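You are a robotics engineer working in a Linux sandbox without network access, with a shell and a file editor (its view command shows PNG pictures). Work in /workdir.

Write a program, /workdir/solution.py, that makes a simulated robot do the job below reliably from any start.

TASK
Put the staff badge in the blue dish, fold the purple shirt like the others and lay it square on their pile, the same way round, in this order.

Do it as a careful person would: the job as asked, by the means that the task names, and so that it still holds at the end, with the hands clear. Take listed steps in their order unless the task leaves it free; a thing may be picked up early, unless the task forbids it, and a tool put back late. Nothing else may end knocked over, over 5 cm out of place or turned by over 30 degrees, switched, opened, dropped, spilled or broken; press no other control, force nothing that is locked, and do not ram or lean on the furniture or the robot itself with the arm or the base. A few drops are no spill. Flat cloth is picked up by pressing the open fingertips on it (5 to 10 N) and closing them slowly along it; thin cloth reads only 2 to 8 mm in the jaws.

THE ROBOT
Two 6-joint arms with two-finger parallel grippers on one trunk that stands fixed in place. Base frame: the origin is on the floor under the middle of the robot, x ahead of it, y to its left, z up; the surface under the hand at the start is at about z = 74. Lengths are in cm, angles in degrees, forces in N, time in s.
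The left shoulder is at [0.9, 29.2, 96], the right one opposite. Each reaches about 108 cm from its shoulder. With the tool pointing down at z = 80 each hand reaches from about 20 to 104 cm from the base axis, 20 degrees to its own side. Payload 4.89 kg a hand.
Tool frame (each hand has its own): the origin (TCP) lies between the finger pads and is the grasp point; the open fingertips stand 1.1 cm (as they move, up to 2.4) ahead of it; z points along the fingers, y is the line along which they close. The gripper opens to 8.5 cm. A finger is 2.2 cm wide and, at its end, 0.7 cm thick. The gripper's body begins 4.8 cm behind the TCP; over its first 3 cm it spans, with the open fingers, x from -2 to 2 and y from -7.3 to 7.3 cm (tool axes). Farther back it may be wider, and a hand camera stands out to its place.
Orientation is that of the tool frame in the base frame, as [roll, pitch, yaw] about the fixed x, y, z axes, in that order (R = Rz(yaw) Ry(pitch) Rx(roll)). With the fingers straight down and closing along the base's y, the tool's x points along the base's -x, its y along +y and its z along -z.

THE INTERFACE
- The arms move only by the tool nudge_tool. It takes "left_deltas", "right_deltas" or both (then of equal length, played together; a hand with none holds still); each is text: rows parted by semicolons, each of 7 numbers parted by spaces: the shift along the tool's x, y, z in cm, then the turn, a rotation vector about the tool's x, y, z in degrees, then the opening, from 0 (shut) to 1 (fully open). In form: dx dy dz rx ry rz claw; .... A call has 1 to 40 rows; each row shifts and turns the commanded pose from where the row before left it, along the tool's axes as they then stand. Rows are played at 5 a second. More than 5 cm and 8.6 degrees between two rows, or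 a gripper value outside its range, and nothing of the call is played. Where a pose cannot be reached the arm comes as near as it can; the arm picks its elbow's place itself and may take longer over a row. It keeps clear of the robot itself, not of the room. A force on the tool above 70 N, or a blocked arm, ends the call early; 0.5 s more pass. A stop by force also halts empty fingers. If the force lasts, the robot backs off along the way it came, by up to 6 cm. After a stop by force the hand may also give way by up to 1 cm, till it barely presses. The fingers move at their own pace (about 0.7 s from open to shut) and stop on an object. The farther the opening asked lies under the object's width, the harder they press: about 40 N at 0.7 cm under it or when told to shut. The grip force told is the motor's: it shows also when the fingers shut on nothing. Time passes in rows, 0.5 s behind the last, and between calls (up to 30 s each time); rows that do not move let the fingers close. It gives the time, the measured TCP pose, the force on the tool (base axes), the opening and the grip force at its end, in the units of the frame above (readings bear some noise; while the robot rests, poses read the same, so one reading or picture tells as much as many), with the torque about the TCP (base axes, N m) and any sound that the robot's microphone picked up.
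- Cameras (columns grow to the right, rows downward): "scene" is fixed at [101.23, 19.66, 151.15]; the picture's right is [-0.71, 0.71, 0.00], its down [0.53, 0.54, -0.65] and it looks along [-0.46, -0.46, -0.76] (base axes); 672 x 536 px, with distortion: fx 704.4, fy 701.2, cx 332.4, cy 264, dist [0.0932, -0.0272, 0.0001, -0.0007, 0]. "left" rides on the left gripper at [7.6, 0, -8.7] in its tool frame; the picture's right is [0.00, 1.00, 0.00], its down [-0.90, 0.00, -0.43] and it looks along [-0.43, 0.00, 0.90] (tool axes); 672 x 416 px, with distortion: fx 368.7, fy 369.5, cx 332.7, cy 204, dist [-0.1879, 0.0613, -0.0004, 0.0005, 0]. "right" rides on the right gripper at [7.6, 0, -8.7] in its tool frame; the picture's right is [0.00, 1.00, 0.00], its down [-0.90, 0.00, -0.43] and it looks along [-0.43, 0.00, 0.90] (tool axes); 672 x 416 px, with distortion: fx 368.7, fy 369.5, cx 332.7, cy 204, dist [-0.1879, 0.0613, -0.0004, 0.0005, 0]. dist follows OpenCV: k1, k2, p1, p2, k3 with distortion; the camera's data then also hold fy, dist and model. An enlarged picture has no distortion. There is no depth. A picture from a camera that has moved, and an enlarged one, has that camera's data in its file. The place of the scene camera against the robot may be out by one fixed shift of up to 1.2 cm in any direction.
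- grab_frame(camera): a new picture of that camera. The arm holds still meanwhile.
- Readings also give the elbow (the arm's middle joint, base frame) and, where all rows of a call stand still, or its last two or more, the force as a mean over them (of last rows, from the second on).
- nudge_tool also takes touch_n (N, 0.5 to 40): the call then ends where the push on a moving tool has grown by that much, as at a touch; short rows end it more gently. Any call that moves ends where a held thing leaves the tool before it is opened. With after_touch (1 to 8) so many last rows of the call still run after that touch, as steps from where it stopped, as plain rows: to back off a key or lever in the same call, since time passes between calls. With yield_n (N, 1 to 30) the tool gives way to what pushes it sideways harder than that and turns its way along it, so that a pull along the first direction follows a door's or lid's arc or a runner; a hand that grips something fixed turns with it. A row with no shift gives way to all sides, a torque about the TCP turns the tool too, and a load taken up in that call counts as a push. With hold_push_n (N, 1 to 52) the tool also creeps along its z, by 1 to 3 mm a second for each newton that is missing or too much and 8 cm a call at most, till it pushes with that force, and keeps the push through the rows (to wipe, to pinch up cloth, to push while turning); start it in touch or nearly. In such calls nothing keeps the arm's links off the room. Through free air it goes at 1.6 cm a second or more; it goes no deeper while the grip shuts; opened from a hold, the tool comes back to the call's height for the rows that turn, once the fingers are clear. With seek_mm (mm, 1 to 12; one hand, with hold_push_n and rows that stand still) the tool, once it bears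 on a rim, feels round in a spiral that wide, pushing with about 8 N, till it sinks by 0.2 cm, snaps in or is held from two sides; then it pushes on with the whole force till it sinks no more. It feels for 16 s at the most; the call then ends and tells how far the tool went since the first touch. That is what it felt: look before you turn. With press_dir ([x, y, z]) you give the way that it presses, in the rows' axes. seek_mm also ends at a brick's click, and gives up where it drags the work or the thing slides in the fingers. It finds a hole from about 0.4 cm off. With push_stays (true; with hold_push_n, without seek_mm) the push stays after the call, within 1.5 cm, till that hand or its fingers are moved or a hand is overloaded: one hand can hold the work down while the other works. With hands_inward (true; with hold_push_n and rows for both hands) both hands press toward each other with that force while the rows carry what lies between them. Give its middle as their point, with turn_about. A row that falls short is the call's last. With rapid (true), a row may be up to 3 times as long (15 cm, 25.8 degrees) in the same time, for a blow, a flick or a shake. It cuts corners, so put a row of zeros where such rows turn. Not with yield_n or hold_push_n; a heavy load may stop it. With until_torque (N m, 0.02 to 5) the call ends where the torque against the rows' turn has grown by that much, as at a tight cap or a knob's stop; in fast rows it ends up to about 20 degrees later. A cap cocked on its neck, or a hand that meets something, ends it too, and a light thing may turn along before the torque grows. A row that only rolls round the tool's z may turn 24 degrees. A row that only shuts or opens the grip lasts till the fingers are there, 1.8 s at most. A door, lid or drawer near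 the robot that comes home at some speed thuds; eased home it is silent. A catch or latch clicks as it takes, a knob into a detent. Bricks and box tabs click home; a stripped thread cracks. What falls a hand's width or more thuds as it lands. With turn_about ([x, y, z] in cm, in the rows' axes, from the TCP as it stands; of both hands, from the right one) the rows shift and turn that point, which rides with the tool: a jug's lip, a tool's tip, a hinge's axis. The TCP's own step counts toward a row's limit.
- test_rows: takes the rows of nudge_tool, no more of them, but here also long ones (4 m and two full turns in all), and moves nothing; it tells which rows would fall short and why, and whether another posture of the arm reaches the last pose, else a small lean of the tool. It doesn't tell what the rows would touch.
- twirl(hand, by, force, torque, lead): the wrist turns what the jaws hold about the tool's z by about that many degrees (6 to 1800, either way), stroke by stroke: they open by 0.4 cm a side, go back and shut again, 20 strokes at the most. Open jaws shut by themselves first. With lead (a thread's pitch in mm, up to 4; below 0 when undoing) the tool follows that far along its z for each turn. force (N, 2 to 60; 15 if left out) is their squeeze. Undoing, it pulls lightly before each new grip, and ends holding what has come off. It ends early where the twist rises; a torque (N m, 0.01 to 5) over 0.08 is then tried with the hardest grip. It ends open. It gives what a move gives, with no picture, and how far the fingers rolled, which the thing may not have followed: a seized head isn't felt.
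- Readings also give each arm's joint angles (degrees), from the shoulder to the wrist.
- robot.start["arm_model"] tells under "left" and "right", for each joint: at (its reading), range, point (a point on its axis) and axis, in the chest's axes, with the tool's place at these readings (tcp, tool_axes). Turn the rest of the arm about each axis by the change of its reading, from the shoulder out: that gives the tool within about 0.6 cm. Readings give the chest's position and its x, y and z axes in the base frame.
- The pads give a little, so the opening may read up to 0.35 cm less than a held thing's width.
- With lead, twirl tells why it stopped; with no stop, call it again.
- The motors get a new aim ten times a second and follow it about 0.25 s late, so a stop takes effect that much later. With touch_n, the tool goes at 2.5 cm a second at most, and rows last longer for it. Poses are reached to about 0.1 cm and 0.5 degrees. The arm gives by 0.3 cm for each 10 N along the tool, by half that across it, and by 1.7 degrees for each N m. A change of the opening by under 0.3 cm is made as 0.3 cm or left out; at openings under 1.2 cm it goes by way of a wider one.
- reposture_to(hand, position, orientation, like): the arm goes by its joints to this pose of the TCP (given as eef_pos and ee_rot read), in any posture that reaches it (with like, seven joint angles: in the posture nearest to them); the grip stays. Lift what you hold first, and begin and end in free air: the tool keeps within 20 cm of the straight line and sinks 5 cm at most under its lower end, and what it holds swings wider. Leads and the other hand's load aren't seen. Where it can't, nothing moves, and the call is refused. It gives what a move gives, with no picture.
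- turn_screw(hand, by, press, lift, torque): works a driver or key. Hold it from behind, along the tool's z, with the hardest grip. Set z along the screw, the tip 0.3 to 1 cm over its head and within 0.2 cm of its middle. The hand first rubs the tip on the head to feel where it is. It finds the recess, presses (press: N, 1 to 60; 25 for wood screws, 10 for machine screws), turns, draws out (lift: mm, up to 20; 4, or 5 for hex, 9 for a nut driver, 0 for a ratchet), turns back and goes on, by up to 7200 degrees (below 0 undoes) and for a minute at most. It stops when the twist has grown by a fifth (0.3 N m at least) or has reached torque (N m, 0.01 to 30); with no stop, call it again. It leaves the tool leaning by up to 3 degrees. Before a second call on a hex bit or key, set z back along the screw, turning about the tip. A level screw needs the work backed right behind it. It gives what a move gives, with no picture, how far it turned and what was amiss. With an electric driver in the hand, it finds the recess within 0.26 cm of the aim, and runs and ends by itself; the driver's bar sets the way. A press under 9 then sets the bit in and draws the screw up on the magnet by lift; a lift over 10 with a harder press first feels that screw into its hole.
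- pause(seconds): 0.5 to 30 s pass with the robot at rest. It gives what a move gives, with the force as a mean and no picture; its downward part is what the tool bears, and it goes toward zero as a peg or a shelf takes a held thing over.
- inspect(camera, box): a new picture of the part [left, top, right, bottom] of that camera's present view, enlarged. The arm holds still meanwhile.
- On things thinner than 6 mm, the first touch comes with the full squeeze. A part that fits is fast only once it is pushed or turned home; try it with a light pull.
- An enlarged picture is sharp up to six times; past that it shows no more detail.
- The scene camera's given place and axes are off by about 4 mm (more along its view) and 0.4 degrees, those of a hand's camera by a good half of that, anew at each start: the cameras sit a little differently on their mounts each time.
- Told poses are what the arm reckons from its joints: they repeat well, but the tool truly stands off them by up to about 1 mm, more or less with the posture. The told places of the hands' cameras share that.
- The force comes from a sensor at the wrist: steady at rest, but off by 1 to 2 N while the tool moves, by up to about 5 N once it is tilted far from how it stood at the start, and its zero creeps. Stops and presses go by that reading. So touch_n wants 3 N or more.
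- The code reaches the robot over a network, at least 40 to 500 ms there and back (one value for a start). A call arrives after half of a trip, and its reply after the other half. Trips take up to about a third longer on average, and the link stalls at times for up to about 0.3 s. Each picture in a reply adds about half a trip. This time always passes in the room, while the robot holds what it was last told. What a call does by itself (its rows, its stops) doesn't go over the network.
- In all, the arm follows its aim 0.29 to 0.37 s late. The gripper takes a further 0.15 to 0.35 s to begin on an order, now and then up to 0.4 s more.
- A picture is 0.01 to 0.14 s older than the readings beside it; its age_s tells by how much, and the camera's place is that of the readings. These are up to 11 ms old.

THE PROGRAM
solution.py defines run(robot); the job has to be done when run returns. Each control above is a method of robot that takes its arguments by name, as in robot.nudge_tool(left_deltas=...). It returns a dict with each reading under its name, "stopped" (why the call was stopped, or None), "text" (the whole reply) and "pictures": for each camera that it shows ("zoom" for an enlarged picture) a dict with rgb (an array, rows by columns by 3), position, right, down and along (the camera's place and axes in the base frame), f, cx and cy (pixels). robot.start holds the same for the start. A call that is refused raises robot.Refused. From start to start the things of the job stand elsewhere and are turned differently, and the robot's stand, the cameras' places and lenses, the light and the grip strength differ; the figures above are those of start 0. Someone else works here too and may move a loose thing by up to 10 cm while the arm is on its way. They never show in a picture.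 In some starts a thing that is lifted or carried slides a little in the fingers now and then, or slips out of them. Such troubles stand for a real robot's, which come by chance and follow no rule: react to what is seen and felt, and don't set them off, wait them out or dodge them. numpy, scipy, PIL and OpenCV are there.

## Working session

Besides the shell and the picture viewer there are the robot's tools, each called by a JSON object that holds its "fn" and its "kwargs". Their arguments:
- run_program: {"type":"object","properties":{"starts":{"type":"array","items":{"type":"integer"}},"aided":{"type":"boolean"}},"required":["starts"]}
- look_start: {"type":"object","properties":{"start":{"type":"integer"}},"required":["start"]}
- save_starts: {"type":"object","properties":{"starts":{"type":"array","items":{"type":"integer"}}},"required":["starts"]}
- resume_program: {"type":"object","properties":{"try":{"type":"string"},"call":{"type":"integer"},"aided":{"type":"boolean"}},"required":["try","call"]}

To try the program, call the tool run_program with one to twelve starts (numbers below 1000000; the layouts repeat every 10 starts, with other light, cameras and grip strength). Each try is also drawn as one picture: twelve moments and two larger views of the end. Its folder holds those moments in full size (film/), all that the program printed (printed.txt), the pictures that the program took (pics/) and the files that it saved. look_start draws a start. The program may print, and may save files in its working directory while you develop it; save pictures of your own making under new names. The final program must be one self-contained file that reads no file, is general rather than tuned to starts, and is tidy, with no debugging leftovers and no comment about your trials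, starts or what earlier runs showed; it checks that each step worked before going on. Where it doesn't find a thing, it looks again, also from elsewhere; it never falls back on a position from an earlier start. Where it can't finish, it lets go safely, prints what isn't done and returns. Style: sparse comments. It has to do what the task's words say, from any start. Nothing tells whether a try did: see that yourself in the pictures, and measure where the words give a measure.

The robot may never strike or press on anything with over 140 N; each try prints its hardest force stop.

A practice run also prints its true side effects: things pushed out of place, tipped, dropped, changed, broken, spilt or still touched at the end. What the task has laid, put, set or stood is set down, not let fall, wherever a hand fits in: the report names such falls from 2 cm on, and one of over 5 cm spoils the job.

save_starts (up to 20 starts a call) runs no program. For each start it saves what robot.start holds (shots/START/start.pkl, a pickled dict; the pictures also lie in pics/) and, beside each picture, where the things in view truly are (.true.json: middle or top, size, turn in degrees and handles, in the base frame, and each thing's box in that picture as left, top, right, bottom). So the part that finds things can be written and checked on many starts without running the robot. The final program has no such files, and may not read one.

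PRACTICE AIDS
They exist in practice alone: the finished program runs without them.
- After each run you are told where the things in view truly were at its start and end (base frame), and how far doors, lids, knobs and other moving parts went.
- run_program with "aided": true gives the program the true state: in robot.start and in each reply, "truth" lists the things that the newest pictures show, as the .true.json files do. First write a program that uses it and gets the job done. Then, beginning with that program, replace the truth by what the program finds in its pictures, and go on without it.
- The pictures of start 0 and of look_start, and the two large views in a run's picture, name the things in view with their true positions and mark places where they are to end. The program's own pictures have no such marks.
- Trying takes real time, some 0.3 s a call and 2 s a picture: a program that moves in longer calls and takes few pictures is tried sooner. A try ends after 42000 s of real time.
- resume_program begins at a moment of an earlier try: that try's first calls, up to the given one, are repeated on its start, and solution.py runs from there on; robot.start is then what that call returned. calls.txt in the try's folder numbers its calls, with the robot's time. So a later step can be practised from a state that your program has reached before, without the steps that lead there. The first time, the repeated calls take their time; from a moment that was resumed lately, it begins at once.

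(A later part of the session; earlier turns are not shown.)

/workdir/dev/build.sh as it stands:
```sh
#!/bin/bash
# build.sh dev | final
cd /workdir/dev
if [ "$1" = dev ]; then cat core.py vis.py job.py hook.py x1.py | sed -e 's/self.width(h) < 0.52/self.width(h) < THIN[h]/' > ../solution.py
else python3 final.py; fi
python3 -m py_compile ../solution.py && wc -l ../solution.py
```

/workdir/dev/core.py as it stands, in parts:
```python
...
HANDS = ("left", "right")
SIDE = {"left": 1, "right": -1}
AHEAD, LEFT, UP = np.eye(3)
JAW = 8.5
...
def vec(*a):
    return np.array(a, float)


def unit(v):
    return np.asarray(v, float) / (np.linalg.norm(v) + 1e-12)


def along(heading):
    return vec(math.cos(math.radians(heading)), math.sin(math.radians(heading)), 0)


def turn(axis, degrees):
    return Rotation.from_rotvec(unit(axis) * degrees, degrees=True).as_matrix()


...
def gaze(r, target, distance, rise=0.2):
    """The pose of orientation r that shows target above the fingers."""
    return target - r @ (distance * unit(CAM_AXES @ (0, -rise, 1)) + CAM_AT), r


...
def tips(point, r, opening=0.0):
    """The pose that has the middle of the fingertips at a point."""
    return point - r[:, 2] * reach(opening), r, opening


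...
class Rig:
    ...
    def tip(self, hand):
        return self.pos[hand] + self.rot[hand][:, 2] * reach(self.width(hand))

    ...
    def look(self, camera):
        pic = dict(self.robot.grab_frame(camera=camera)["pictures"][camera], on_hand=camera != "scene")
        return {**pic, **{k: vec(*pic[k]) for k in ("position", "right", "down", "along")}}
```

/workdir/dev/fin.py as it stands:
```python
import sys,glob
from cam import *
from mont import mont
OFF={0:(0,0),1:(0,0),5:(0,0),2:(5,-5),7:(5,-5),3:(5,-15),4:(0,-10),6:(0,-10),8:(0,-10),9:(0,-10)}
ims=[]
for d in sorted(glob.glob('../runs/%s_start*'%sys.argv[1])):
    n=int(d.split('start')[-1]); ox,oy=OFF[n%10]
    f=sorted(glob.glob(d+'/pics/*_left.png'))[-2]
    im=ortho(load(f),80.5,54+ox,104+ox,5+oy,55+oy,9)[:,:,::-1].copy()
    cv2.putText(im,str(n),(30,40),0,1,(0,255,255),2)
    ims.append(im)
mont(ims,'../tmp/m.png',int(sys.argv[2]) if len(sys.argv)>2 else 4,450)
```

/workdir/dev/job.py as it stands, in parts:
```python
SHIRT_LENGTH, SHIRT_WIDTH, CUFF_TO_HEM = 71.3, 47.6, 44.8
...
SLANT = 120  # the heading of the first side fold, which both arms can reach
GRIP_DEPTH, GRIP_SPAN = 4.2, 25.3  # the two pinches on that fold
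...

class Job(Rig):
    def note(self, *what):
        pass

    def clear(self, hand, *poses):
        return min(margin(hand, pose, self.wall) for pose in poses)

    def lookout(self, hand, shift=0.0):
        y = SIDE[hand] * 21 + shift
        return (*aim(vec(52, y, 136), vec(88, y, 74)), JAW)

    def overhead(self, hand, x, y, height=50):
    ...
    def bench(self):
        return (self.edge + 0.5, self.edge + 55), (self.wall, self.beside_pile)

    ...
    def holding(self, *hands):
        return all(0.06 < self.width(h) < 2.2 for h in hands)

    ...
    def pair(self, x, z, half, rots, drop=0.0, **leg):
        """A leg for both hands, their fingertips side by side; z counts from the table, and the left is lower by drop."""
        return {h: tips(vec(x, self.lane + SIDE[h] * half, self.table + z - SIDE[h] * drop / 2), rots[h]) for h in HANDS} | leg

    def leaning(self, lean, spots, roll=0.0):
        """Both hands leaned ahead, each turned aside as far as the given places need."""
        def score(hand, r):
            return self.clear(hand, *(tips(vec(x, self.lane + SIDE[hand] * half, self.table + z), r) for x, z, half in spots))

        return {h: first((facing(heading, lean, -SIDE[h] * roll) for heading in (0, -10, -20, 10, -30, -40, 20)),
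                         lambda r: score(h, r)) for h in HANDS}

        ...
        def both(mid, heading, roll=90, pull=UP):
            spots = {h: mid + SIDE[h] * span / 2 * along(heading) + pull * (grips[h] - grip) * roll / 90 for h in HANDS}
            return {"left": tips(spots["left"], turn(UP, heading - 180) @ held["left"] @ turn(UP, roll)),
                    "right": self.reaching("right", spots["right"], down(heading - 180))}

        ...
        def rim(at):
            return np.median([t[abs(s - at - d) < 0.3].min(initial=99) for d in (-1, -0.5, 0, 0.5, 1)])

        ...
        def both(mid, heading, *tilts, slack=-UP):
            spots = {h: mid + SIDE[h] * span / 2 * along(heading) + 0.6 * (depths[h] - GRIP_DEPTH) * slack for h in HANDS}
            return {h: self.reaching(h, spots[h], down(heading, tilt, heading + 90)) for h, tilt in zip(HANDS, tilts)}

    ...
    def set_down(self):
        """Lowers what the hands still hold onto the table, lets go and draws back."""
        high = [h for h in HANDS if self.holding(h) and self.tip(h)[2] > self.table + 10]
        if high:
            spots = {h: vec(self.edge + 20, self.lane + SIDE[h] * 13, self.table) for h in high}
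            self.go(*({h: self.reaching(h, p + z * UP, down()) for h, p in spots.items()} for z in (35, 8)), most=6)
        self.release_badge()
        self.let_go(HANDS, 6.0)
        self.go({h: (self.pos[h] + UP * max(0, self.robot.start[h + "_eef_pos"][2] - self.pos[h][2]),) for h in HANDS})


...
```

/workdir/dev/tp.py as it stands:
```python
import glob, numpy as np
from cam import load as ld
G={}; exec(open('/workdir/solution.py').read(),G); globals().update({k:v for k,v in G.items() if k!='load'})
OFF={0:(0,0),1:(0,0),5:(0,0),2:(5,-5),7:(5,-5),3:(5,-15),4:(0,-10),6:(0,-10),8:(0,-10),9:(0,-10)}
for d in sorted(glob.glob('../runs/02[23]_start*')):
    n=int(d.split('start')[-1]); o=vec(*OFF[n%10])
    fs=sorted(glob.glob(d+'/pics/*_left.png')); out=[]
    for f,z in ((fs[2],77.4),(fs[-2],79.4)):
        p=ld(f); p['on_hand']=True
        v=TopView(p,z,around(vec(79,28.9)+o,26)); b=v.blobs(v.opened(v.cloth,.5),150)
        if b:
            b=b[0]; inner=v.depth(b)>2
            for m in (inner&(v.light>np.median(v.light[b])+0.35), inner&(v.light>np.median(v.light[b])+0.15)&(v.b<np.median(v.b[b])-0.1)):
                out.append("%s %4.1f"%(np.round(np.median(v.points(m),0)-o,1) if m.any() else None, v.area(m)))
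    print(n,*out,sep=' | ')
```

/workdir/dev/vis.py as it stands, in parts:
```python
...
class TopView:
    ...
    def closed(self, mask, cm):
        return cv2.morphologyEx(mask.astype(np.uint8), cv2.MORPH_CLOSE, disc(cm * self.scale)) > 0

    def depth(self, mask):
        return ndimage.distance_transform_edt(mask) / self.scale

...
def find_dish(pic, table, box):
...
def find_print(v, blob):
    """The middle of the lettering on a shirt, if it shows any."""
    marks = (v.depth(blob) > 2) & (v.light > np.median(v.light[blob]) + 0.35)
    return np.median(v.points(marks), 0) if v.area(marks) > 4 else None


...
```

```bash
cd /workdir/dev; python3 - <<'E'
import re
s=open('vis.py').read()
s=s.replace("marks = (v.depth(blob) > 2) & (v.light > np.median(v.light[blob]) + 0.35)","marks = (v.depth(ndimage.binary_fill_holes(v.closed(blob, 3))) > 2) & (v.light > np.median(v.light[blob]) + 0.35)")
open('vis.py','w').write(s)
s=open('tp.py').read()
s=s.replace("inner=v.depth(b)>2","inner=v.depth(ndimage.binary_fill_holes(v.closed(b,3)))>2")
open('tp.py','w').write(s)
E
./build.sh dev; python3 tp.py; python3 fin.py 023 4
```

```text
1234 ../solution.py
60 | [74.8 29.4] 36.7 | [74.8 29.2] 53.0 | [74.5 29.4] 33.0 | [74.5 29.2] 46.4
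61 | [75.5 29.6] 35.4 | [75.5 29.4] 52.0 | [77.2 30.9] 32.6 | [77.5 30.6] 45.1
63 | [74.8 27.4] 35.8 | [75.  27.6] 53.1 | None  0.0 | [81.8  7.6]  1.8
65 | [75.  29.9] 35.2 | [75.  29.4] 50.6 | [76.5 29.9] 29.2 | [76.5 30.2] 42.4
66 | [75.  27.6] 33.8 | [75.2 27.9] 50.9 | [73.5 32.2] 12.8 | [73.5 31.4] 25.5
67 | [74.8 28.9] 33.6 | [74.8 28.9] 51.4 | [75.8 27.6] 20.1 | [75.8 28.4] 36.1
68 | [75.  27.4] 34.8 | [75.  27.9] 52.1 | [74.9 29.5] 31.5 | [75.  29.9] 43.3
69 | [75.5 28.2] 33.6 | [75.5 28.2] 50.4 | [75.2 28.2] 27.6 | [75.2 27.9] 42.9
70 | [75.2 29.4] 34.8 | [75.5 29.2] 50.6 | [74.8 26.6] 29.8 | [75.  26.6] 43.4
72 | [74.5 28.9] 33.6 | [74.8 28.6] 50.5 | [74.  31.4] 28.6 | [74.  30.9] 41.7
74 | [75.  27.9] 34.9 | [75.  28.2] 53.1 | [75.5 27.9] 31.2 | [75.5 28.4] 44.4
78 | [75.  27.6] 33.6 | [75.  28.2] 51.1 | [75.  28.6] 30.3 | [75.  29.2] 44.1
80 | [74.8 29.4] 35.7 | [75.  29.2] 52.4 | [75.2 28.4] 31.7 | [75.2 27.6] 45.0
81 | [75.  29.4] 35.4 | [75.2 28.9] 52.8 | [72.2 19.2]  0.4 | [72.5 19.2]  1.3
82 | [75.  29.4] 33.9 | [75.  29.2] 51.4 | [74.5 27.6] 28.8 | [74.5 28.4] 44.2
83 | [75.5 27.9] 35.4 | [75.5 28.2] 53.6 | [76.5 24.9] 29.8 | [76.5 25.6] 41.0
84 | [75.2 28.2] 34.1 | [75.2 28.4] 51.9 | [75.5 27.9] 31.3 | [75.5 28.4] 45.4
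85 | [75.2 29.9] 34.7 | [75.5 29.6] 51.1 | [75.8 30.6] 29.8 | [75.8 30.6] 43.1
86 | [75.  28.3] 33.8 | [75.  28.4] 51.3 | [76.  28.9] 29.7 | [76.2 29.6] 44.2
87 | [74.8 29.2] 33.4 | [74.8 28.9] 50.2 | [74.5 28.4] 29.1 | [74.5 28.9] 43.4
88 | [74.8 27.9] 31.9 | [75.  28.3] 49.6 | [73.8 27.2] 25.4 | [73.8 26.6] 38.6
89 | [74.5 27.4] 34.2 | [74.5 27.6] 51.0 | [74.8 26.2] 29.2 | [74.8 26.6] 42.4
93 | [74.8 27.9] 34.2 | [74.8 27.9] 51.4 | [77.  28.9] 29.3 | [77.  29.2] 42.6
96 | [75.  28.2] 34.8 | [75.  28.2] 51.2 | [76.2 27.9] 29.4 | [76.2 27.9] 42.8
```

View /workdir/tmp/m.png

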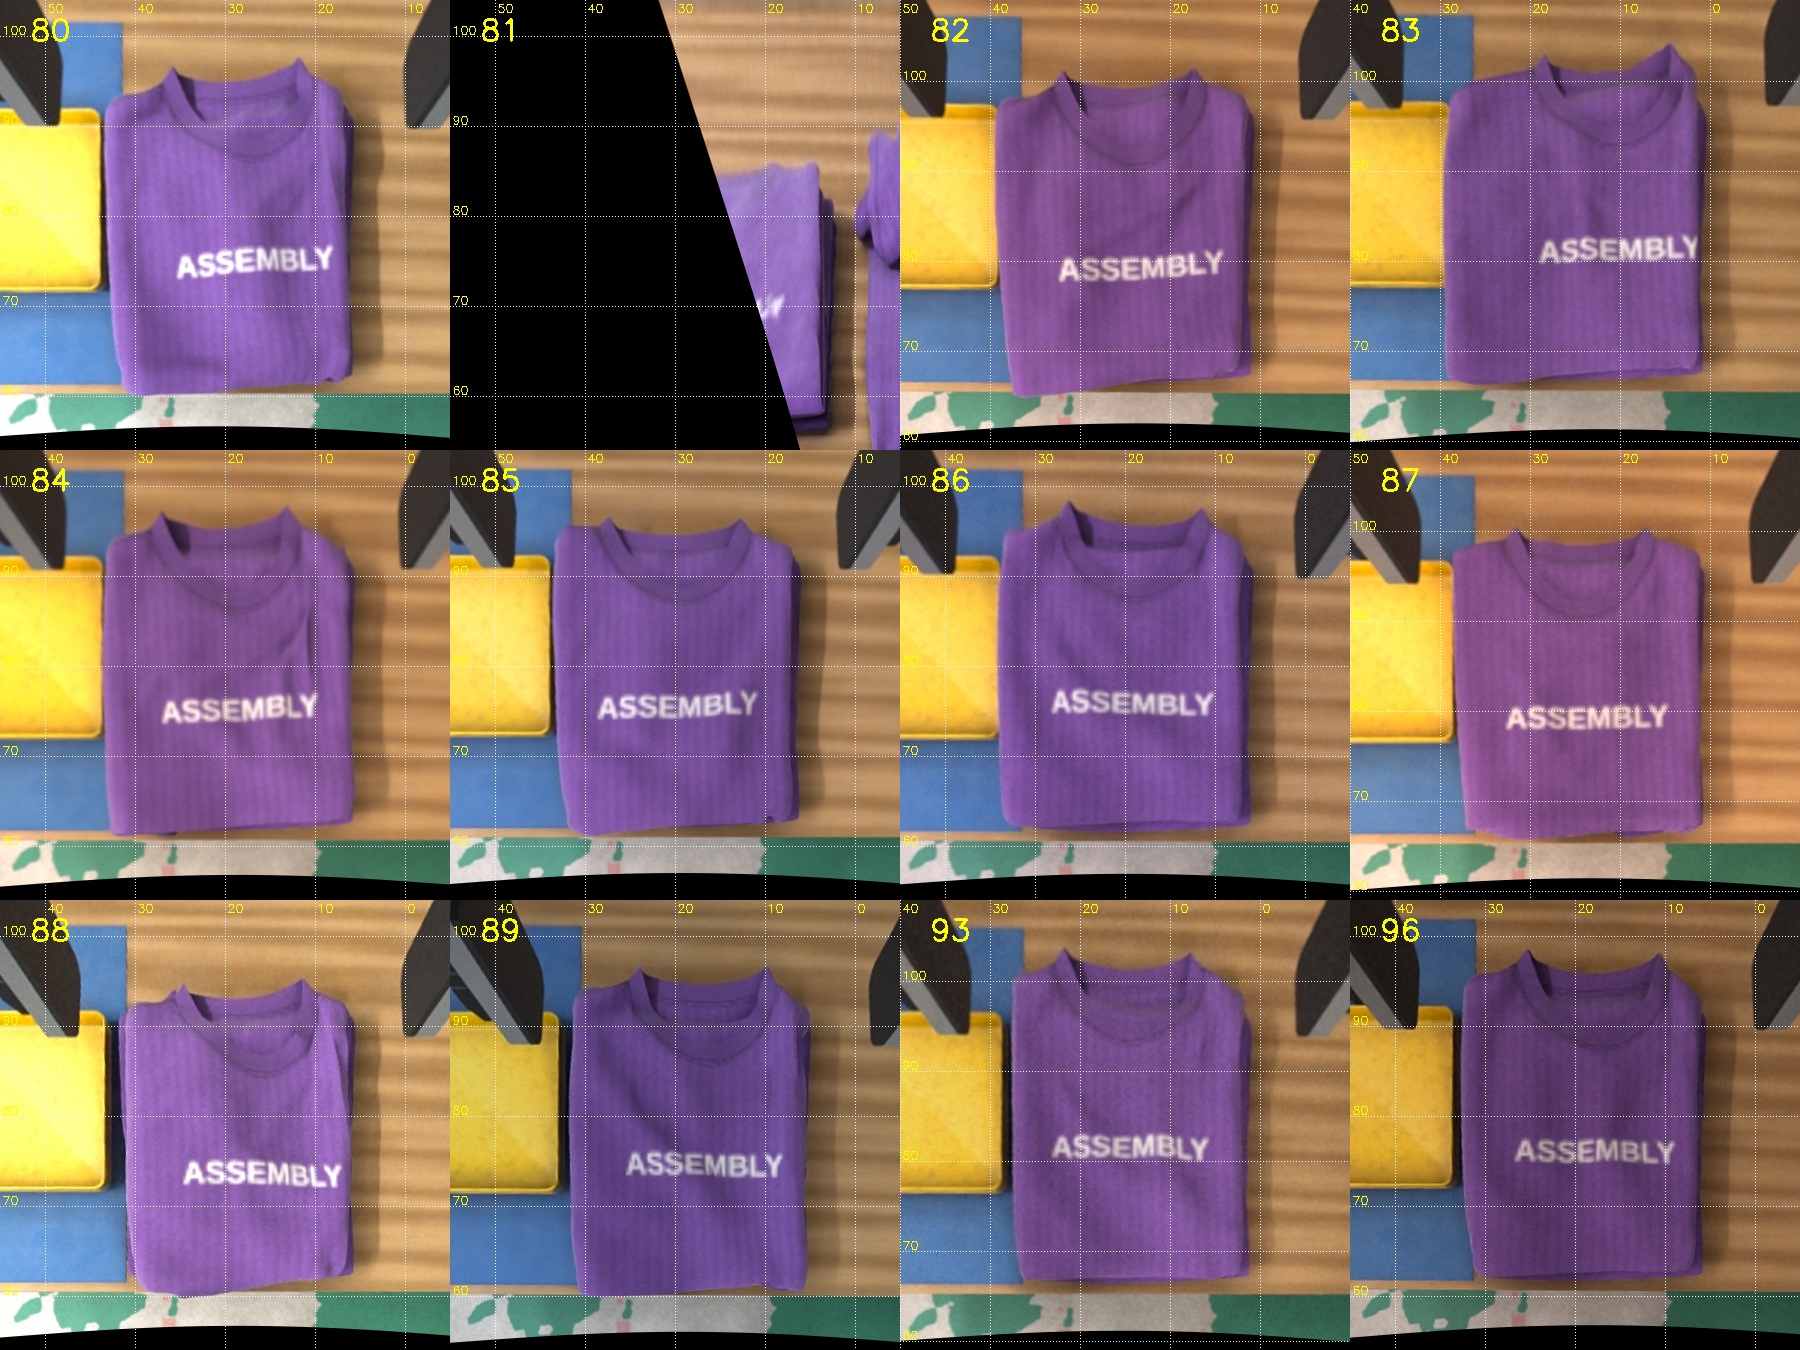

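```bash
cd /workdir/dev; cat > final.py <<'E'
import re
DOC = '''"""Puts the staff badge in the blue dish, then folds the purple shirt and lays it on the pile.

The shirt is hung from its cuffs, retaken by its hem and laid chest down with the hem folded up to the shoulders.
It is then draped twice from a long side, which folds both sides under, the second time onto the pile.
"""
'''
s = "".join(open(f).read() for f in ("core.py", "vis.py", "job.py"))
s = s.replace("    def note(self, *what):\n        pass\n\n", "")
s = re.sub(r"(?m)^ *self\.note\(.*\)\n", "", s)
assert "note" not in s
open("../solution.py", "w").write(DOC + s)
E
./build.sh dev && python3 chk5.py 2>&1 | cut -c1-170 | head -70; ./build.sh final; awk 'length>130' ../solution.py | wc -l; python3 -m pyflakes ../solution.py 2>&1 | head; grep -n '#' ../solution.py
```

```text
1234 ../solution.py
80 231

81 246

82 232

83 233

84 233

85 233

86 232
    WARN #33 right row 20/21 m -0.7 (70.1 -59.3 135.4) (-29.7 -0.3 86.5 140.8 82.1 -5.6) spare 22.2 right -61.2
    WARN #36 right row 8/23 m -0.9 (77.1 -58.5 111.9) (-25.0 16.0 103.5 174.4 85.9 -2.9) spare 31.0 right -61.4
    WARN #39 right row 13/14 m -0.8 (43.1 -39.8 92.2) (-11.1 -3.9 161.4 202.2 99.8 -98.2) spare 68.1 right -44.3
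    WARN #48 right row 11/12 m -0.8 (43.1 -39.8 92.2) (-11.1 -3.9 161.4 202.2 99.8 -98.2) spare 68.1 right -44.3
    WARN #58 right row 5/6 m -1.5 (51.0 -44.4 81.8) (-37.5 50.7 156.8 256.0 60.1 -113.8) spare 64.9 right -62.0
87 246

88 233
    WARN #33 right row 20/21 m -0.7 (70.1 -59.3 135.4) (-29.7 -0.3 86.5 140.8 82.1 -5.6) spare 22.2 right -61.2
    WARN #36 right row 8/23 m -0.9 (77.1 -58.5 111.9) (-25.0 16.0 103.5 174.4 85.9 -2.9) spare 31.0 right -61.4
    WARN #39 right row 13/14 m -0.8 (43.1 -39.8 92.2) (-11.1 -3.9 161.4 202.2 99.8 -98.2) spare 68.1 right -44.3
    WARN #48 right row 11/12 m -0.8 (43.1 -39.8 92.2) (-11.1 -3.9 161.4 202.2 99.8 -98.2) spare 68.1 right -44.3
    WARN #58 right row 5/6 m -1.5 (51.0 -44.4 81.8) (-37.5 50.7 156.8 256.0 60.1 -113.8) spare 64.9 right -62.0
89 236

93 233

96 243
    WARN #33 right row 20/21 m -0.7 (70.1 -59.3 135.4) (-29.7 -0.3 86.5 140.8 82.1 -5.6) spare 22.2 right -61.2
    WARN #36 right row 8/23 m -0.9 (77.1 -58.5 111.9) (-25.0 16.0 103.5 174.4 85.9 -2.9) spare 31.0 right -61.4
    WARN #39 right row 13/14 m -0.8 (43.1 -39.8 92.2) (-11.1 -3.9 161.4 202.2 99.8 -98.2) spare 68.1 right -44.3
    WARN #48 right row 11/12 m -0.8 (43.1 -39.8 92.2) (-11.1 -3.9 161.4 202.2 99.8 -98.2) spare 68.1 right -44.3
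    WARN #58 right row 5/6 m -1.5 (51.0 -44.4 81.8) (-37.5 50.7 156.8 256.0 60.1 -113.8) spare 64.9 right -62.0
1089 ../solution.py
6
python3.13: No module named pyflakes
457:COLLAR_OUT = 10.6  # how far the collar hangs over the table's edge for the cross fold
458:HANG_AXIS = vec(66, -7)  # where the shirt is held up in the air
459:SLANT = 120  # the heading of the first side fold, which both arms can reach
460:GRIP_DEPTH, GRIP_SPAN = 4.2, 25.3  # the two pinches on that fold
924:        # The shoulder slopes up behind the hem; it is hooked where enough of it still hangs over.
989:        # Where the crease bulges out, its inner layers lie farther in.
1021:        # The flap lands a little toward the collar, which keeps it off the pile's front edge.
```

```bash
cd /workdir/dev; awk 'length>120 {print FILENAME":"FNR": "$0}' core.py vis.py job.py | grep -v 'self.note'
```

```text
job.py:190:             seen = next(filter(None, (find_dish(self.look(c), self.table, self.bench()) for c in ("left", "scene"))), None)
job.py:203:         self.go({"right": (self.pos["right"] + 4 * UP,), "step": 2}, {"right": (*gaze(r, vec(*seen.mid, self.table), 27), JAW)})
job.py:240:         self.go({h: (p + 12 * UP, r, w) for h, (p, r, w) in low.items()}, {h: (p + 3 * UP,) for h, (p, _, _) in low.items()})
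job.py:290:         self.go({"left": (p - 11 * r[:, 2] - 8 * along(end.heading), r, JAW)}, {"left": (p - 11 * r[:, 2] - 2 * along(end.heading),)})
job.py:306:         """A leg for both hands, their fingertips side by side; z counts from the table, and the left is lower by drop."""
job.py:307:         return {h: tips(vec(x, self.lane + SIDE[h] * half, self.table + z - SIDE[h] * drop / 2), rots[h]) for h in HANDS} | leg
job.py:312:             return self.clear(hand, *(tips(vec(x, self.lane + SIDE[hand] * half, self.table + z), r) for x, z, half in spots))
job.py:331:         self.carry(self.pair(e - 4, 58, half, rots), self.pair(e - 8, 56, half, rots, step=2), self.pair(e - 8, CUFF_TO_HEM, half, rots, step=3))
job.py:362:         self.go({h: (self.pos[h] + 0.5 * UP, None, 5.0) for h in HANDS}, {h: (self.pos[h] + 2 * UP,) for h in HANDS} | {"rows": 3},
job.py:443:         rots = self.leaning(60, [(e - 6, length, half), (e + 4, 68, half), (fold + 4.5, panel + 4, half), (e + 24, 46, half)], 90)
job.py:516:         """Lifts the shirt by its side and drapes it chest up, the other side folded under; gives the crease's middle."""
job.py:532:         self.carry({"left": (self.pos["left"] + vec(0, -1, 5), held["left"] @ turn(UP, 30)), "right": (self.pos["right"] + vec(0, -1, 5),)},
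job.py:533:                    both(start + vec(0, -7, 20), 180, 75), both(rise, 165), both(path[0], SLANT), {"rows": 2}, step=4, most=6)
job.py:535:         self.carry(*(both(p, SLANT) for p in path[1:4]), *(both(p, SLANT, 90, unit(p - crease)) for p in path[4:-1]), step=3, most=8)
job.py:541:         """Shuts the jaws while each hand follows its outer finger, so that the inner one keeps all the layers pinned."""
job.py:570:             poses = {h: self.rim_pinch(h, mid + spots[h] * along(SLANT) + rim(spots[h]) * inward, SLANT + 90, depths[h], SLANT, 8)
job.py:590:         end = vec(*pile.mid, self.pile_top) + (span / 2 + 2.5 - length / 2) * along(pile.yaw) - (width / 2 - held) * inward
job.py:594:             spots = {h: mid + SIDE[h] * span / 2 * along(heading) + 0.6 * (depths[h] - GRIP_DEPTH) * slack for h in HANDS}
job.py:598:         path = [(end + u * inward + z * UP + 1.6 * min(1, (z - 2) / 22) * along(pile.yaw), unit(max(0, body - z) * inward - z * UP))
job.py:610:         self.carry(*(both(p, pile.yaw, *tilt, slack=slack) for (p, slack), tilt in zip(path[1:], tilts)), step=2.5, most=5)
```

```bash
cd /workdir/dev; python3 - <<'E'
s=open('job.py').read()
def rep(a,b):
    global s
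    assert s.count(a)==1,(a,s.count(a))
    s=s.replace(a,b)
rep('''            seen = next(filter(None, (find_dish(self.look(c), self.table, self.bench()) for c in ("left", "scene"))), None)
''','''            sightings = (find_dish(self.look(c), self.table, self.bench()) for c in ("left", "scene"))
            seen = next(filter(None, sightings), None)
''')
rep('''"step": 2}, {"right": (*gaze(r, vec(*seen.mid, self.table), 27), JAW)})''','''"step": 2},
                {"right": (*gaze(r, vec(*seen.mid, self.table), 27), JAW)})''')
rep('''in low.items()}, {h: (p + 3 * UP,) for h, (p, _, _) in low.items()})''','''in low.items()},
                {h: (p + 3 * UP,) for h, (p, _, _) in low.items()})''')
rep('''r, JAW)}, {"left": (p - 11 * r[:, 2] - 2 * along(end.heading),)})''','''r, JAW)},
                {"left": (p - 11 * r[:, 2] - 2 * along(end.heading),)})''')
rep('''"""A leg for both hands, their fingertips side by side; z counts from the table, and the left is lower by drop."""
        return {h: tips(vec(x, self.lane + SIDE[h] * half, self.table + z - SIDE[h] * drop / 2), rots[h]) for h in HANDS} | leg''',
'''"""A leg for both hands side by side; z counts from the table, and the left is lower by drop."""
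        mid = vec(x, self.lane, self.table + z)
        return {h: tips(mid + SIDE[h] * vec(0, half, -drop / 2), rots[h]) for h in HANDS} | leg''')
rep('''            return self.clear(hand, *(tips(vec(x, self.lane + SIDE[hand] * half, self.table + z), r) for x, z, half in spots))''',
'''            return self.clear(hand, *(self.pair(*spot, dict.fromkeys(HANDS, r))[hand] for spot in spots))''')
rep('''rots, step=2), self.pair(e - 8, CUFF_TO_HEM, half, rots, step=3))''','''rots, step=2),
                   self.pair(e - 8, CUFF_TO_HEM, half, rots, step=3))''')
rep('''5.0) for h in HANDS}, {h: (self.pos[h] + 2 * UP,) for h in HANDS} | {"rows": 3},''','''5.0) for h in HANDS},
                {h: (self.pos[h] + 2 * UP,) for h in HANDS} | {"rows": 3},''')
rep('''        rots = self.leaning(60, [(e - 6, length, half), (e + 4, 68, half), (fold + 4.5, panel + 4, half), (e + 24, 46, half)], 90)
''','''        high = (e - 6, length), (e + 4, 68), (fold + 4.5, panel + 4), (e + 24, 46)
        rots = self.leaning(60, [(x, z, half) for x, z in high], 90)
''')
rep('''"""Lifts the shirt by its side and drapes it chest up, the other side folded under; gives the crease's middle."""''',
'''"""Drapes the shirt chest up from one side, the other side folded under; gives the crease's middle."""''')
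rep('''turn(UP, 30)), "right": (self.pos["right"] + vec(0, -1, 5),)},
                   both(start + vec(0, -7, 20), 180, 75), both(rise, 165), both(path[0], SLANT), {"rows": 2}, step=4, most=6)''',
'''turn(UP, 30)),
                    "right": (self.pos["right"] + vec(0, -1, 5),)},
                   both(start + vec(0, -7, 20), 180, 75), both(rise, 165), both(path[0], SLANT), {"rows": 2},
                   step=4, most=6)''')
rep('''for p in path[1:4]), *(both(p, SLANT, 90, unit(p - crease))''','''for p in path[1:4]),
                   *(both(p, SLANT, 90, unit(p - crease))''')
rep('''"""Shuts the jaws while each hand follows its outer finger, so that the inner one keeps all the layers pinned."""''',
'''"""Shuts the jaws while each hand follows its outer finger, so that the inner one keeps the layers pinned."""''')
rep('''rim(spots[h]) * inward, SLANT + 90, depths[h], SLANT, 8)
                     for h in thin}''','''rim(spots[h]) * inward,
                                       SLANT + 90, depths[h], SLANT, 8) for h in thin}''')
rep('''        end = vec(*pile.mid, self.pile_top) + (span / 2 + 2.5 - length / 2) * along(pile.yaw) - (width / 2 - held) * inward
''','''        ahead = along(pile.yaw)
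        end = vec(*pile.mid, self.pile_top) + (span / 2 + 2.5 - length / 2) * ahead - (width / 2 - held) * inward
''')
rep('''            spots = {h: mid + SIDE[h] * span / 2 * along(heading) + 0.6 * (depths[h] - GRIP_DEPTH) * slack for h in HANDS}
''','''            spots = {h: mid + SIDE[h] * span / 2 * along(heading) + 0.6 * (depths[h] - GRIP_DEPTH) * slack
                     for h in HANDS}
''')
rep('''min(1, (z - 2) / 22) * along(pile.yaw), unit(max(0, body - z) * inward - z * UP))''','''min(1, (z - 2) / 22) * ahead,
                 unit(max(0, body - z) * inward - z * UP))''')
rep('''zip(path[1:], tilts)), step=2.5, most=5)''','''zip(path[1:], tilts)),
                   step=2.5, most=5)''')
rep('''class Job(Rig):
''','''class Job(Rig):
    lane = None  # the y along which the shirt is spread

''')
rep('''high = [h for h in HANDS if self.holding(h) and self.tip(h)[2] > self.table + 10]''','''high = [h for h in HANDS if self.lane is not None and self.holding(h) and self.tip(h)[2] > self.table + 10]''')
open('job.py','w').write(s)
E
./build.sh dev && python3 chk5.py 2>&1 | cut -c1-100 | grep -v '^$' | head -30; ./build.sh final; awk 'length>120' ../solution.py | wc -l; cp job.py job_v024.py; cp vis.py vis_v024.py; cp core.py core_v024.py; cp ../solution.py solution_v024.py
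```

```text
1251 ../solution.py
80 231
81 246
82 232
83 233
84 233
85 233
86 232
    WARN #33 right row 20/21 m -0.7 (70.1 -59.3 135.4) (-29.7 -0.3 86.5 140.8 82.1 -5.6) spare 22.2 
    WARN #36 right row 8/23 m -0.9 (77.1 -58.5 111.9) (-25.0 16.0 103.5 174.4 85.9 -2.9) spare 31.0 
    WARN #39 right row 13/14 m -0.8 (43.1 -39.8 92.2) (-11.1 -3.9 161.4 202.2 99.8 -98.2) spare 68.1
    WARN #48 right row 11/12 m -0.8 (43.1 -39.8 92.2) (-11.1 -3.9 161.4 202.2 99.8 -98.2) spare 68.1
    WARN #58 right row 5/6 m -1.5 (51.0 -44.4 81.8) (-37.5 50.7 156.8 256.0 60.1 -113.8) spare 64.9 
87 246
88 233
    WARN #33 right row 20/21 m -0.7 (70.1 -59.3 135.4) (-29.7 -0.3 86.5 140.8 82.1 -5.6) spare 22.2 
    WARN #36 right row 8/23 m -0.9 (77.1 -58.5 111.9) (-25.0 16.0 103.5 174.4 85.9 -2.9) spare 31.0 
    WARN #39 right row 13/14 m -0.8 (43.1 -39.8 92.2) (-11.1 -3.9 161.4 202.2 99.8 -98.2) spare 68.1
    WARN #48 right row 11/12 m -0.8 (43.1 -39.8 92.2) (-11.1 -3.9 161.4 202.2 99.8 -98.2) spare 68.1
    WARN #58 right row 5/6 m -1.5 (51.0 -44.4 81.8) (-37.5 50.7 156.8 256.0 60.1 -113.8) spare 64.9 
89 236
93 233
96 243
    WARN #33 right row 20/21 m -0.7 (70.1 -59.3 135.4) (-29.7 -0.3 86.5 140.8 82.1 -5.6) spare 22.2 
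    WARN #36 right row 8/23 m -0.9 (77.1 -58.5 111.9) (-25.0 16.0 103.5 174.4 85.9 -2.9) spare 31.0 
    WARN #39 right row 13/14 m -0.8 (43.1 -39.8 92.2) (-11.1 -3.9 161.4 202.2 99.8 -98.2) spare 68.1
    WARN #48 right row 11/12 m -0.8 (43.1 -39.8 92.2) (-11.1 -3.9 161.4 202.2 99.8 -98.2) spare 68.1
    WARN #58 right row 5/6 m -1.5 (51.0 -44.4 81.8) (-37.5 50.7 156.8 256.0 60.1 -113.8) spare 64.9 
1106 ../solution.py
0
```

{"fn": "run_program", "kwargs": {"starts": [100,101,102,103,104,105,106,107,108,109,110,113]}}

```text
start 100: the program ran to its end; ended at 257 s after 109 calls; force stops 0; side effects: none; picture: runs/024_start100/film.png
truly, at the start (base frame, cm): staff badge middle [69.8, -3.2, 74.8], turned -46.0 degrees; dish top [75.6, -47.1, 74.4], turned -110.0 degrees; purple work shirt middle [84.8, -19.8, 77.7], its own corners (two of the hem, then the upper outer ends) [[75.0, -23.8, 74.2], [84.3, -16.5, 74.3], [75.7, -8.5, 74.1], [80.0, -25.5, 74.1]], the middle of its top edge [95.5, -9.6, 74.2], 14% lying open; blue dish middle [75.6, -47.1, 75.2], turned -110.0 degrees
truly, at the end (base frame, cm): staff badge middle [75.7, -47.1, 75.2], turned -110.0 degrees; dish top [75.6, -47.1, 74.4], turned -110.0 degrees; purple work shirt middle [77.6, 30.3, 79.3], its own corners (two of the hem, then the upper outer ends) [[87.8, 33.4, 78.1], [93.8, 26.5, 78.1], [88.1, 36.8, 78.6], [78.5, 29.1, 78.0]], the middle of its top edge [95.3, 29.9, 79.5], 27% lying open
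Not done: laying it on the pile (it does not lie square on the pile).

start 101: the program ran to its end; ended at 235 s after 107 calls; force stops 0; side effects: none; picture: runs/024_start101/film.png
truly, at the start (base frame, cm): staff badge middle [70.0, 4.0, 74.8], turned -5.0 degrees; dish top [75.1, -51.5, 74.4], turned -85.0 degrees; purple work shirt middle [84.8, -19.8, 77.7], its own corners (two of the hem, then the upper outer ends) [[75.0, -23.8, 74.2], [84.3, -16.5, 74.3], [75.7, -8.5, 74.1], [80.0, -25.5, 74.1]], the middle of its top edge [95.5, -9.6, 74.2], 14% lying open
truly, at the end (base frame, cm): staff badge middle [75.3, -51.8, 75.2], turned -85.0 degrees; dish top [75.1, -51.5, 74.4], turned -85.0 degrees; purple work shirt middle [78.2, 28.9, 79.1], its own corners (two of the hem, then the upper outer ends) [[91.9, 33.2, 78.1], [93.2, 25.7, 78.1], [86.0, 34.2, 78.9], [83.1, 28.1, 78.0]], the middle of its top edge [96.6, 27.8, 78.1], 28% lying open; folded purple shirt middle [79.7, 28.9, 76.9], turned -89.0 degrees; folded purple shirt middle [81.5, 28.2, 74.9], turned -91.0 degrees; blue dish middle [75.1, -51.5, 75.2], turned -85.0 degrees
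Done.

start 102: the program ran to its end; ended at 227 s after 106 calls; force stops 0; side effects: none; picture: runs/024_start102/film.png
truly, at the start (base frame, cm): staff badge middle [76.8, -7.5, 74.8], turned -28.0 degrees; dish top [82.4, -46.5, 74.4], turned -69.0 degrees; purple work shirt middle [89.8, -24.8, 77.7], its own corners (two of the hem, then the upper outer ends) [[80.0, -28.8, 74.2], [89.3, -21.5, 74.3], [80.7, -13.5, 74.1], [85.0, -30.5, 74.1]], the middle of its top edge [100.5, -14.6, 74.2], 14% lying open
truly, at the end (base frame, cm): staff badge middle [82.1, -46.7, 75.2], turned -69.0 degrees; dish top [82.4, -46.5, 74.4], turned -69.0 degrees; purple work shirt middle [82.4, 24.7, 79.2], its own corners (two of the hem, then the upper outer ends) [[93.9, 27.5, 78.1], [97.6, 20.1, 78.1], [92.1, 32.2, 79.4], [86.2, 24.3, 78.0]], the middle of its top edge [100.5, 22.9, 78.1], 27% lying open; folded purple shirt middle [84.7, 23.9, 76.9], turned -89.0 degrees; blue dish middle [82.4, -46.5, 75.2], turned -69.0 degrees; folded purple shirt middle [86.5, 23.2, 74.9], turned -91.0 degrees
Done.

start 103: the program ran to its end; ended at 241 s after 105 calls; force stops 0; side effects: none; picture: runs/024_start103/film.png
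truly, at the start (base frame, cm): staff badge middle [76.8, -11.8, 74.8], turned -6.0 degrees; dish top [90.5, -54.2, 74.4], turned -88.0 degrees; purple work shirt middle [89.8, -34.8, 77.7], its own corners (two of the hem, then the upper outer ends) [[80.0, -38.8, 74.2], [89.3, -31.5, 74.3], [80.7, -23.5, 74.1], [85.0, -40.5, 74.1]], the middle of its top edge [100.5, -24.6, 74.2], 14% lying open; folded purple shirt middle [84.7, 13.9, 76.9], turned -89.0 degrees
truly, at the end (base frame, cm): staff badge middle [90.4, -54.0, 75.2], turned -88.0 degrees; dish top [90.5, -54.2, 74.4], turned -88.0 degrees; purple work shirt middle [84.4, 14.2, 79.5], its own corners (two of the hem, then the upper outer ends) [[96.4, 18.4, 78.1], [98.1, 12.6, 78.1], [91.5, 19.6, 79.3], [88.7, 12.8, 78.0]], the middle of its top edge [99.0, 12.5, 80.6], 27% lying open; folded purple shirt middle [84.7, 13.9, 76.9], turned -89.0 degrees; folded purple shirt middle [86.5, 13.2, 74.9], turned -91.0 degrees; blue dish middle [90.5, -54.2, 75.2], turned -88.0 degrees
Done.

start 104: the program ran to its end; ended at 250 s after 119 calls; force stops 0; side effects: none; picture: runs/024_start104/film.png
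truly, at the start (base frame, cm): staff badge middle [66.2, -13.0, 74.8], turned -9.0 degrees; dish top [85.0, -55.2, 74.4], turned -58.0 degrees; purple work shirt middle [84.8, -29.8, 77.7], its own corners (two of the hem, then the upper outer ends) [[75.0, -33.8, 74.2], [84.3, -26.5, 74.3], [75.7, -18.5, 74.1], [80.0, -35.5, 74.1]], the middle of its top edge [95.5, -19.6, 74.2], 14% lying open; folded purple shirt middle [79.7, 18.9, 76.9], turned -89.0 degrees; folded purple shirt middle [81.5, 18.2, 74.9], turned -91.0 degrees
truly, at the end (base frame, cm): purple work shirt middle [78.6, 19.4, 79.0], its own corners (two of the hem, then the upper outer ends) [[94.4, 23.1, 78.1], [91.9, 15.8, 78.3], [84.5, 25.4, 78.9], [84.6, 16.0, 78.0]], the middle of its top edge [96.6, 19.5, 78.1], 28% lying open; folded purple shirt middle [79.7, 18.9, 76.9], turned -89.0 degrees; folded purple shirt middle [81.5, 18.2, 74.9], turned -91.0 degrees
Done.

start 105: the program ran to its end; ended at 113 s after 70 calls; force stops 0; side effects: none; picture: runs/024_start105/film.png
truly, at the start (base frame, cm): staff badge middle [69.8, -4.0, 74.8], turned -6.0 degrees; dish top [84.7, -45.4, 74.4], turned -66.0 degrees; purple work shirt middle [84.8, -19.8, 77.7], its own corners (two of the hem, then the upper outer ends) [[75.0, -23.8, 74.2], [84.3, -16.5, 74.3], [75.7, -8.5, 74.1], [80.0, -25.5, 74.1]], the middle of its top edge [95.5, -9.6, 74.2], 14% lying open; folded purple shirt middle [79.7, 28.9, 76.9], turned -89.0 degrees; folded purple shirt middle [81.5, 28.2, 74.9], turned -91.0 degrees
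truly, at the end (base frame, cm): staff badge middle [84.9, -45.5, 75.2], turned -66.0 degrees; dish top [84.7, -45.4, 74.4], turned -66.0 degrees; purple work shirt middle [80.4, -24.3, 78.0], its own corners (two of the hem, then the upper outer ends) [[71.5, -19.9, 74.5], [82.3, -22.8, 75.1], [76.7, -22.1, 81.1], [68.8, -21.0, 74.1]], the middle of its top edge [82.5, -18.5, 74.2], 13% lying open; blue dish middle [84.7, -45.4, 75.2], turned -66.0 degrees
Not done: folding the shirt; laying it on the pile (the shirt could not be spread by its cuffs).

start 106: the program ran to its end; ended at 236 s after 107 calls; force stops 0; side effects: none; picture: runs/024_start106/film.png
truly, at the start (base frame, cm): staff badge middle [75.8, -9.6, 74.8], turned -33.0 degrees; dish top [77.6, -58.3, 74.4], turned -86.0 degrees; purple work shirt middle [84.8, -29.8, 77.7], its own corners (two of the hem, then the upper outer ends) [[75.0, -33.8, 74.2], [84.3, -26.5, 74.3], [75.7, -18.5, 74.1], [80.0, -35.5, 74.1]], the middle of its top edge [95.5, -19.6, 74.2], 14% lying open; folded purple shirt middle [79.7, 18.9, 76.9], turned -89.0 degrees; blue dish middle [77.6, -58.3, 75.2], turned -86.0 degrees; folded purple shirt middle [81.5, 18.2, 74.9], turned -91.0 degrees
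truly, at the end (base frame, cm): staff badge middle [77.7, -58.4, 75.2], turned -86.0 degrees; dish top [77.6, -58.3, 74.4], turned -86.0 degrees; purple work shirt middle [78.9, 19.6, 79.0], its own corners (two of the hem, then the upper outer ends) [[93.9, 24.6, 78.1], [93.8, 16.1, 78.1], [85.5, 24.7, 78.9], [83.9, 16.4, 78.0]], the middle of its top edge [96.9, 18.5, 78.1], 28% lying open; folded purple shirt middle [79.7, 18.9, 76.9], turned -89.0 degrees; folded purple shirt middle [81.5, 18.2, 74.9], turned -91.0 degrees; blue dish middle [77.6, -58.3, 75.2], turned -86.0 degrees
Done.

start 107: the program ran to its end; ended at 220 s after 108 calls; force stops 0; side effects: none; picture: runs/024_start107/film.png
truly, at the start (base frame, cm): staff badge middle [72.7, -4.9, 74.8], turned -2.0 degrees; dish top [90.7, -51.1, 74.4], turned -86.0 degrees; purple work shirt middle [89.8, -24.8, 77.7], its own corners (two of the hem, then the upper outer ends) [[80.0, -28.8, 74.2], [89.3, -21.5, 74.3], [80.7, -13.5, 74.1], [85.0, -30.5, 74.1]], the middle of its top edge [100.5, -14.6, 74.2], 14% lying open
truly, at the end (base frame, cm): staff badge middle [90.7, -51.4, 75.2], turned -86.0 degrees; dish top [90.7, -51.1, 74.4], turned -86.0 degrees; purple work shirt middle [82.8, 24.4, 79.0], its own corners (two of the hem, then the upper outer ends) [[95.2, 27.5, 78.1], [97.0, 21.8, 78.2], [92.1, 30.5, 78.9], [86.7, 22.7, 78.0]], the middle of its top edge [101.4, 24.6, 78.1], 28% lying open; folded purple shirt middle [84.7, 23.9, 76.9], turned -89.0 degrees; folded purple shirt middle [86.5, 23.2, 74.9], turned -91.0 degrees
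Done.

start 108: the program ran to its end; ended at 219 s after 106 calls; force stops 0; side effects: none; picture: runs/024_start108/film.png
truly, at the start (base frame, cm): staff badge middle [68.3, -11.7, 74.8], turned -20.0 degrees; dish top [80.0, -58.9, 74.4], turned -119.0 degrees; purple work shirt middle [84.8, -29.8, 77.7], its own corners (two of the hem, then the upper outer ends) [[75.0, -33.8, 74.2], [84.3, -26.5, 74.3], [75.7, -18.5, 74.1], [80.0, -35.5, 74.1]], the middle of its top edge [95.5, -19.6, 74.2], 14% lying open; folded purple shirt middle [79.7, 18.9, 76.9], turned -89.0 degrees; folded purple shirt middle [81.5, 18.2, 74.9], turned -91.0 degrees
truly, at the end (base frame, cm): staff badge middle [80.3, -58.8, 75.2], turned -120.0 degrees; dish top [80.0, -58.9, 74.4], turned -119.0 degrees; purple work shirt middle [78.4, 19.8, 79.1], its own corners (two of the hem, then the upper outer ends) [[90.8, 24.9, 78.1], [93.4, 16.0, 78.1], [85.5, 27.1, 79.0], [83.7, 17.1, 78.0]], the middle of its top edge [97.4, 18.2, 78.1], 29% lying open; folded purple shirt middle [79.7, 18.9, 76.9], turned -89.0 degrees; folded purple shirt middle [81.5, 18.2, 74.9], turned -91.0 degrees; blue dish middle [80.0, -58.9, 75.2], turned -119.0 degrees
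Done.

start 109: the program ran to its end; ended at 215 s after 107 calls; force stops 0; side effects: none; picture: runs/024_start109/film.png
truly, at the start (base frame, cm): staff badge middle [71.5, -3.0, 74.8], turned 7.0 degrees; dish top [85.1, -52.9, 74.4], turned -81.0 degrees; purple work shirt middle [84.8, -29.8, 77.7], its own corners (two of the hem, then the upper outer ends) [[75.0, -33.8, 74.2], [84.3, -26.5, 74.3], [75.7, -18.5, 74.1], [80.0, -35.5, 74.1]], the middle of its top edge [95.5, -19.6, 74.2], 14% lying open; folded purple shirt middle [79.7, 18.9, 76.9], turned -89.0 degrees; folded purple shirt middle [81.5, 18.2, 74.9], turned -91.0 degrees; blue dish middle [85.1, -52.9, 75.2], turned -81.0 degrees
truly, at the end (base frame, cm): staff badge middle [85.4, -52.9, 75.2], turned -82.0 degrees; dish top [85.1, -52.9, 74.4], turned -81.0 degrees; purple work shirt middle [79.1, 19.4, 79.2], its own corners (two of the hem, then the upper outer ends) [[94.3, 21.1, 78.1], [94.0, 16.0, 78.1], [87.5, 24.1, 78.9], [80.8, 18.8, 78.0]], the middle of its top edge [97.5, 22.9, 78.9], 27% lying open; folded purple shirt middle [79.7, 18.9, 76.9], turned -89.0 degrees; folded purple shirt middle [81.5, 18.2, 74.9], turned -91.0 degrees
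Done.

start 110: the program ran to its end; ended at 246 s after 112 calls; force stops 0; side effects: none; picture: runs/024_start110/film.png
truly, at the start (base frame, cm): staff badge middle [69.8, -3.2, 74.8], turned -46.0 degrees; dish top [75.6, -47.1, 74.4], turned -110.0 degrees; purple work shirt middle [84.8, -19.8, 77.7], its own corners (two of the hem, then the upper outer ends) [[75.0, -23.8, 74.2], [84.3, -16.5, 74.3], [75.7, -8.5, 74.1], [80.0, -25.5, 74.1]], the middle of its top edge [95.5, -9.6, 74.2], 14% lying open; blue dish middle [75.6, -47.1, 75.2], turned -110.0 degrees
truly, at the end (base frame, cm): staff badge middle [75.5, -47.3, 75.2], turned -109.0 degrees; dish top [75.6, -47.1, 74.4], turned -110.0 degrees; purple work shirt middle [77.8, 30.2, 79.3], its own corners (two of the hem, then the upper outer ends) [[87.9, 32.7, 78.1], [93.6, 27.5, 78.0], [88.0, 35.1, 79.0], [79.4, 28.4, 78.0]], the middle of its top edge [96.5, 29.9, 78.1], 28% lying open; folded purple shirt middle [79.7, 28.9, 76.9], turned -89.0 degrees; blue dish middle [75.6, -47.1, 75.2], turned -110.0 degrees; folded purple shirt middle [81.5, 28.2, 74.9], turned -91.0 degrees
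Done.

start 113: the program ran to its end; ended at 227 s after 116 calls; force stops 0; side effects: none; picture: runs/024_start113/film.png
truly, at the start (base frame, cm): staff badge middle [76.8, -11.8, 74.8], turned -6.0 degrees; dish top [90.5, -54.2, 74.4], turned -88.0 degrees; purple work shirt middle [89.8, -34.8, 77.7], its own corners (two of the hem, then the upper outer ends) [[80.0, -38.8, 74.2], [89.3, -31.5, 74.3], [80.7, -23.5, 74.1], [85.0, -40.5, 74.1]], the middle of its top edge [100.5, -24.6, 74.2], 14% lying open; folded purple shirt middle [84.7, 13.9, 76.9], turned -89.0 degrees
truly, at the end (base frame, cm): staff badge middle [90.4, -54.2, 75.2], turned -88.0 degrees; dish top [90.5, -54.2, 74.4], turned -88.0 degrees; purple work shirt middle [83.0, 14.0, 79.2], its own corners (two of the hem, then the upper outer ends) [[96.1, 14.4, 78.1], [95.1, 9.2, 78.7], [90.1, 19.3, 79.2], [88.0, 11.0, 78.0]], the middle of its top edge [101.9, 15.7, 78.3], 27% lying open; folded purple shirt middle [84.7, 13.9, 76.9], turned -89.0 degrees; folded purple shirt middle [86.5, 13.2, 74.9], turned -91.0 degrees; blue dish middle [90.5, -54.2, 75.2], turned -88.0 degrees
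Done.
```

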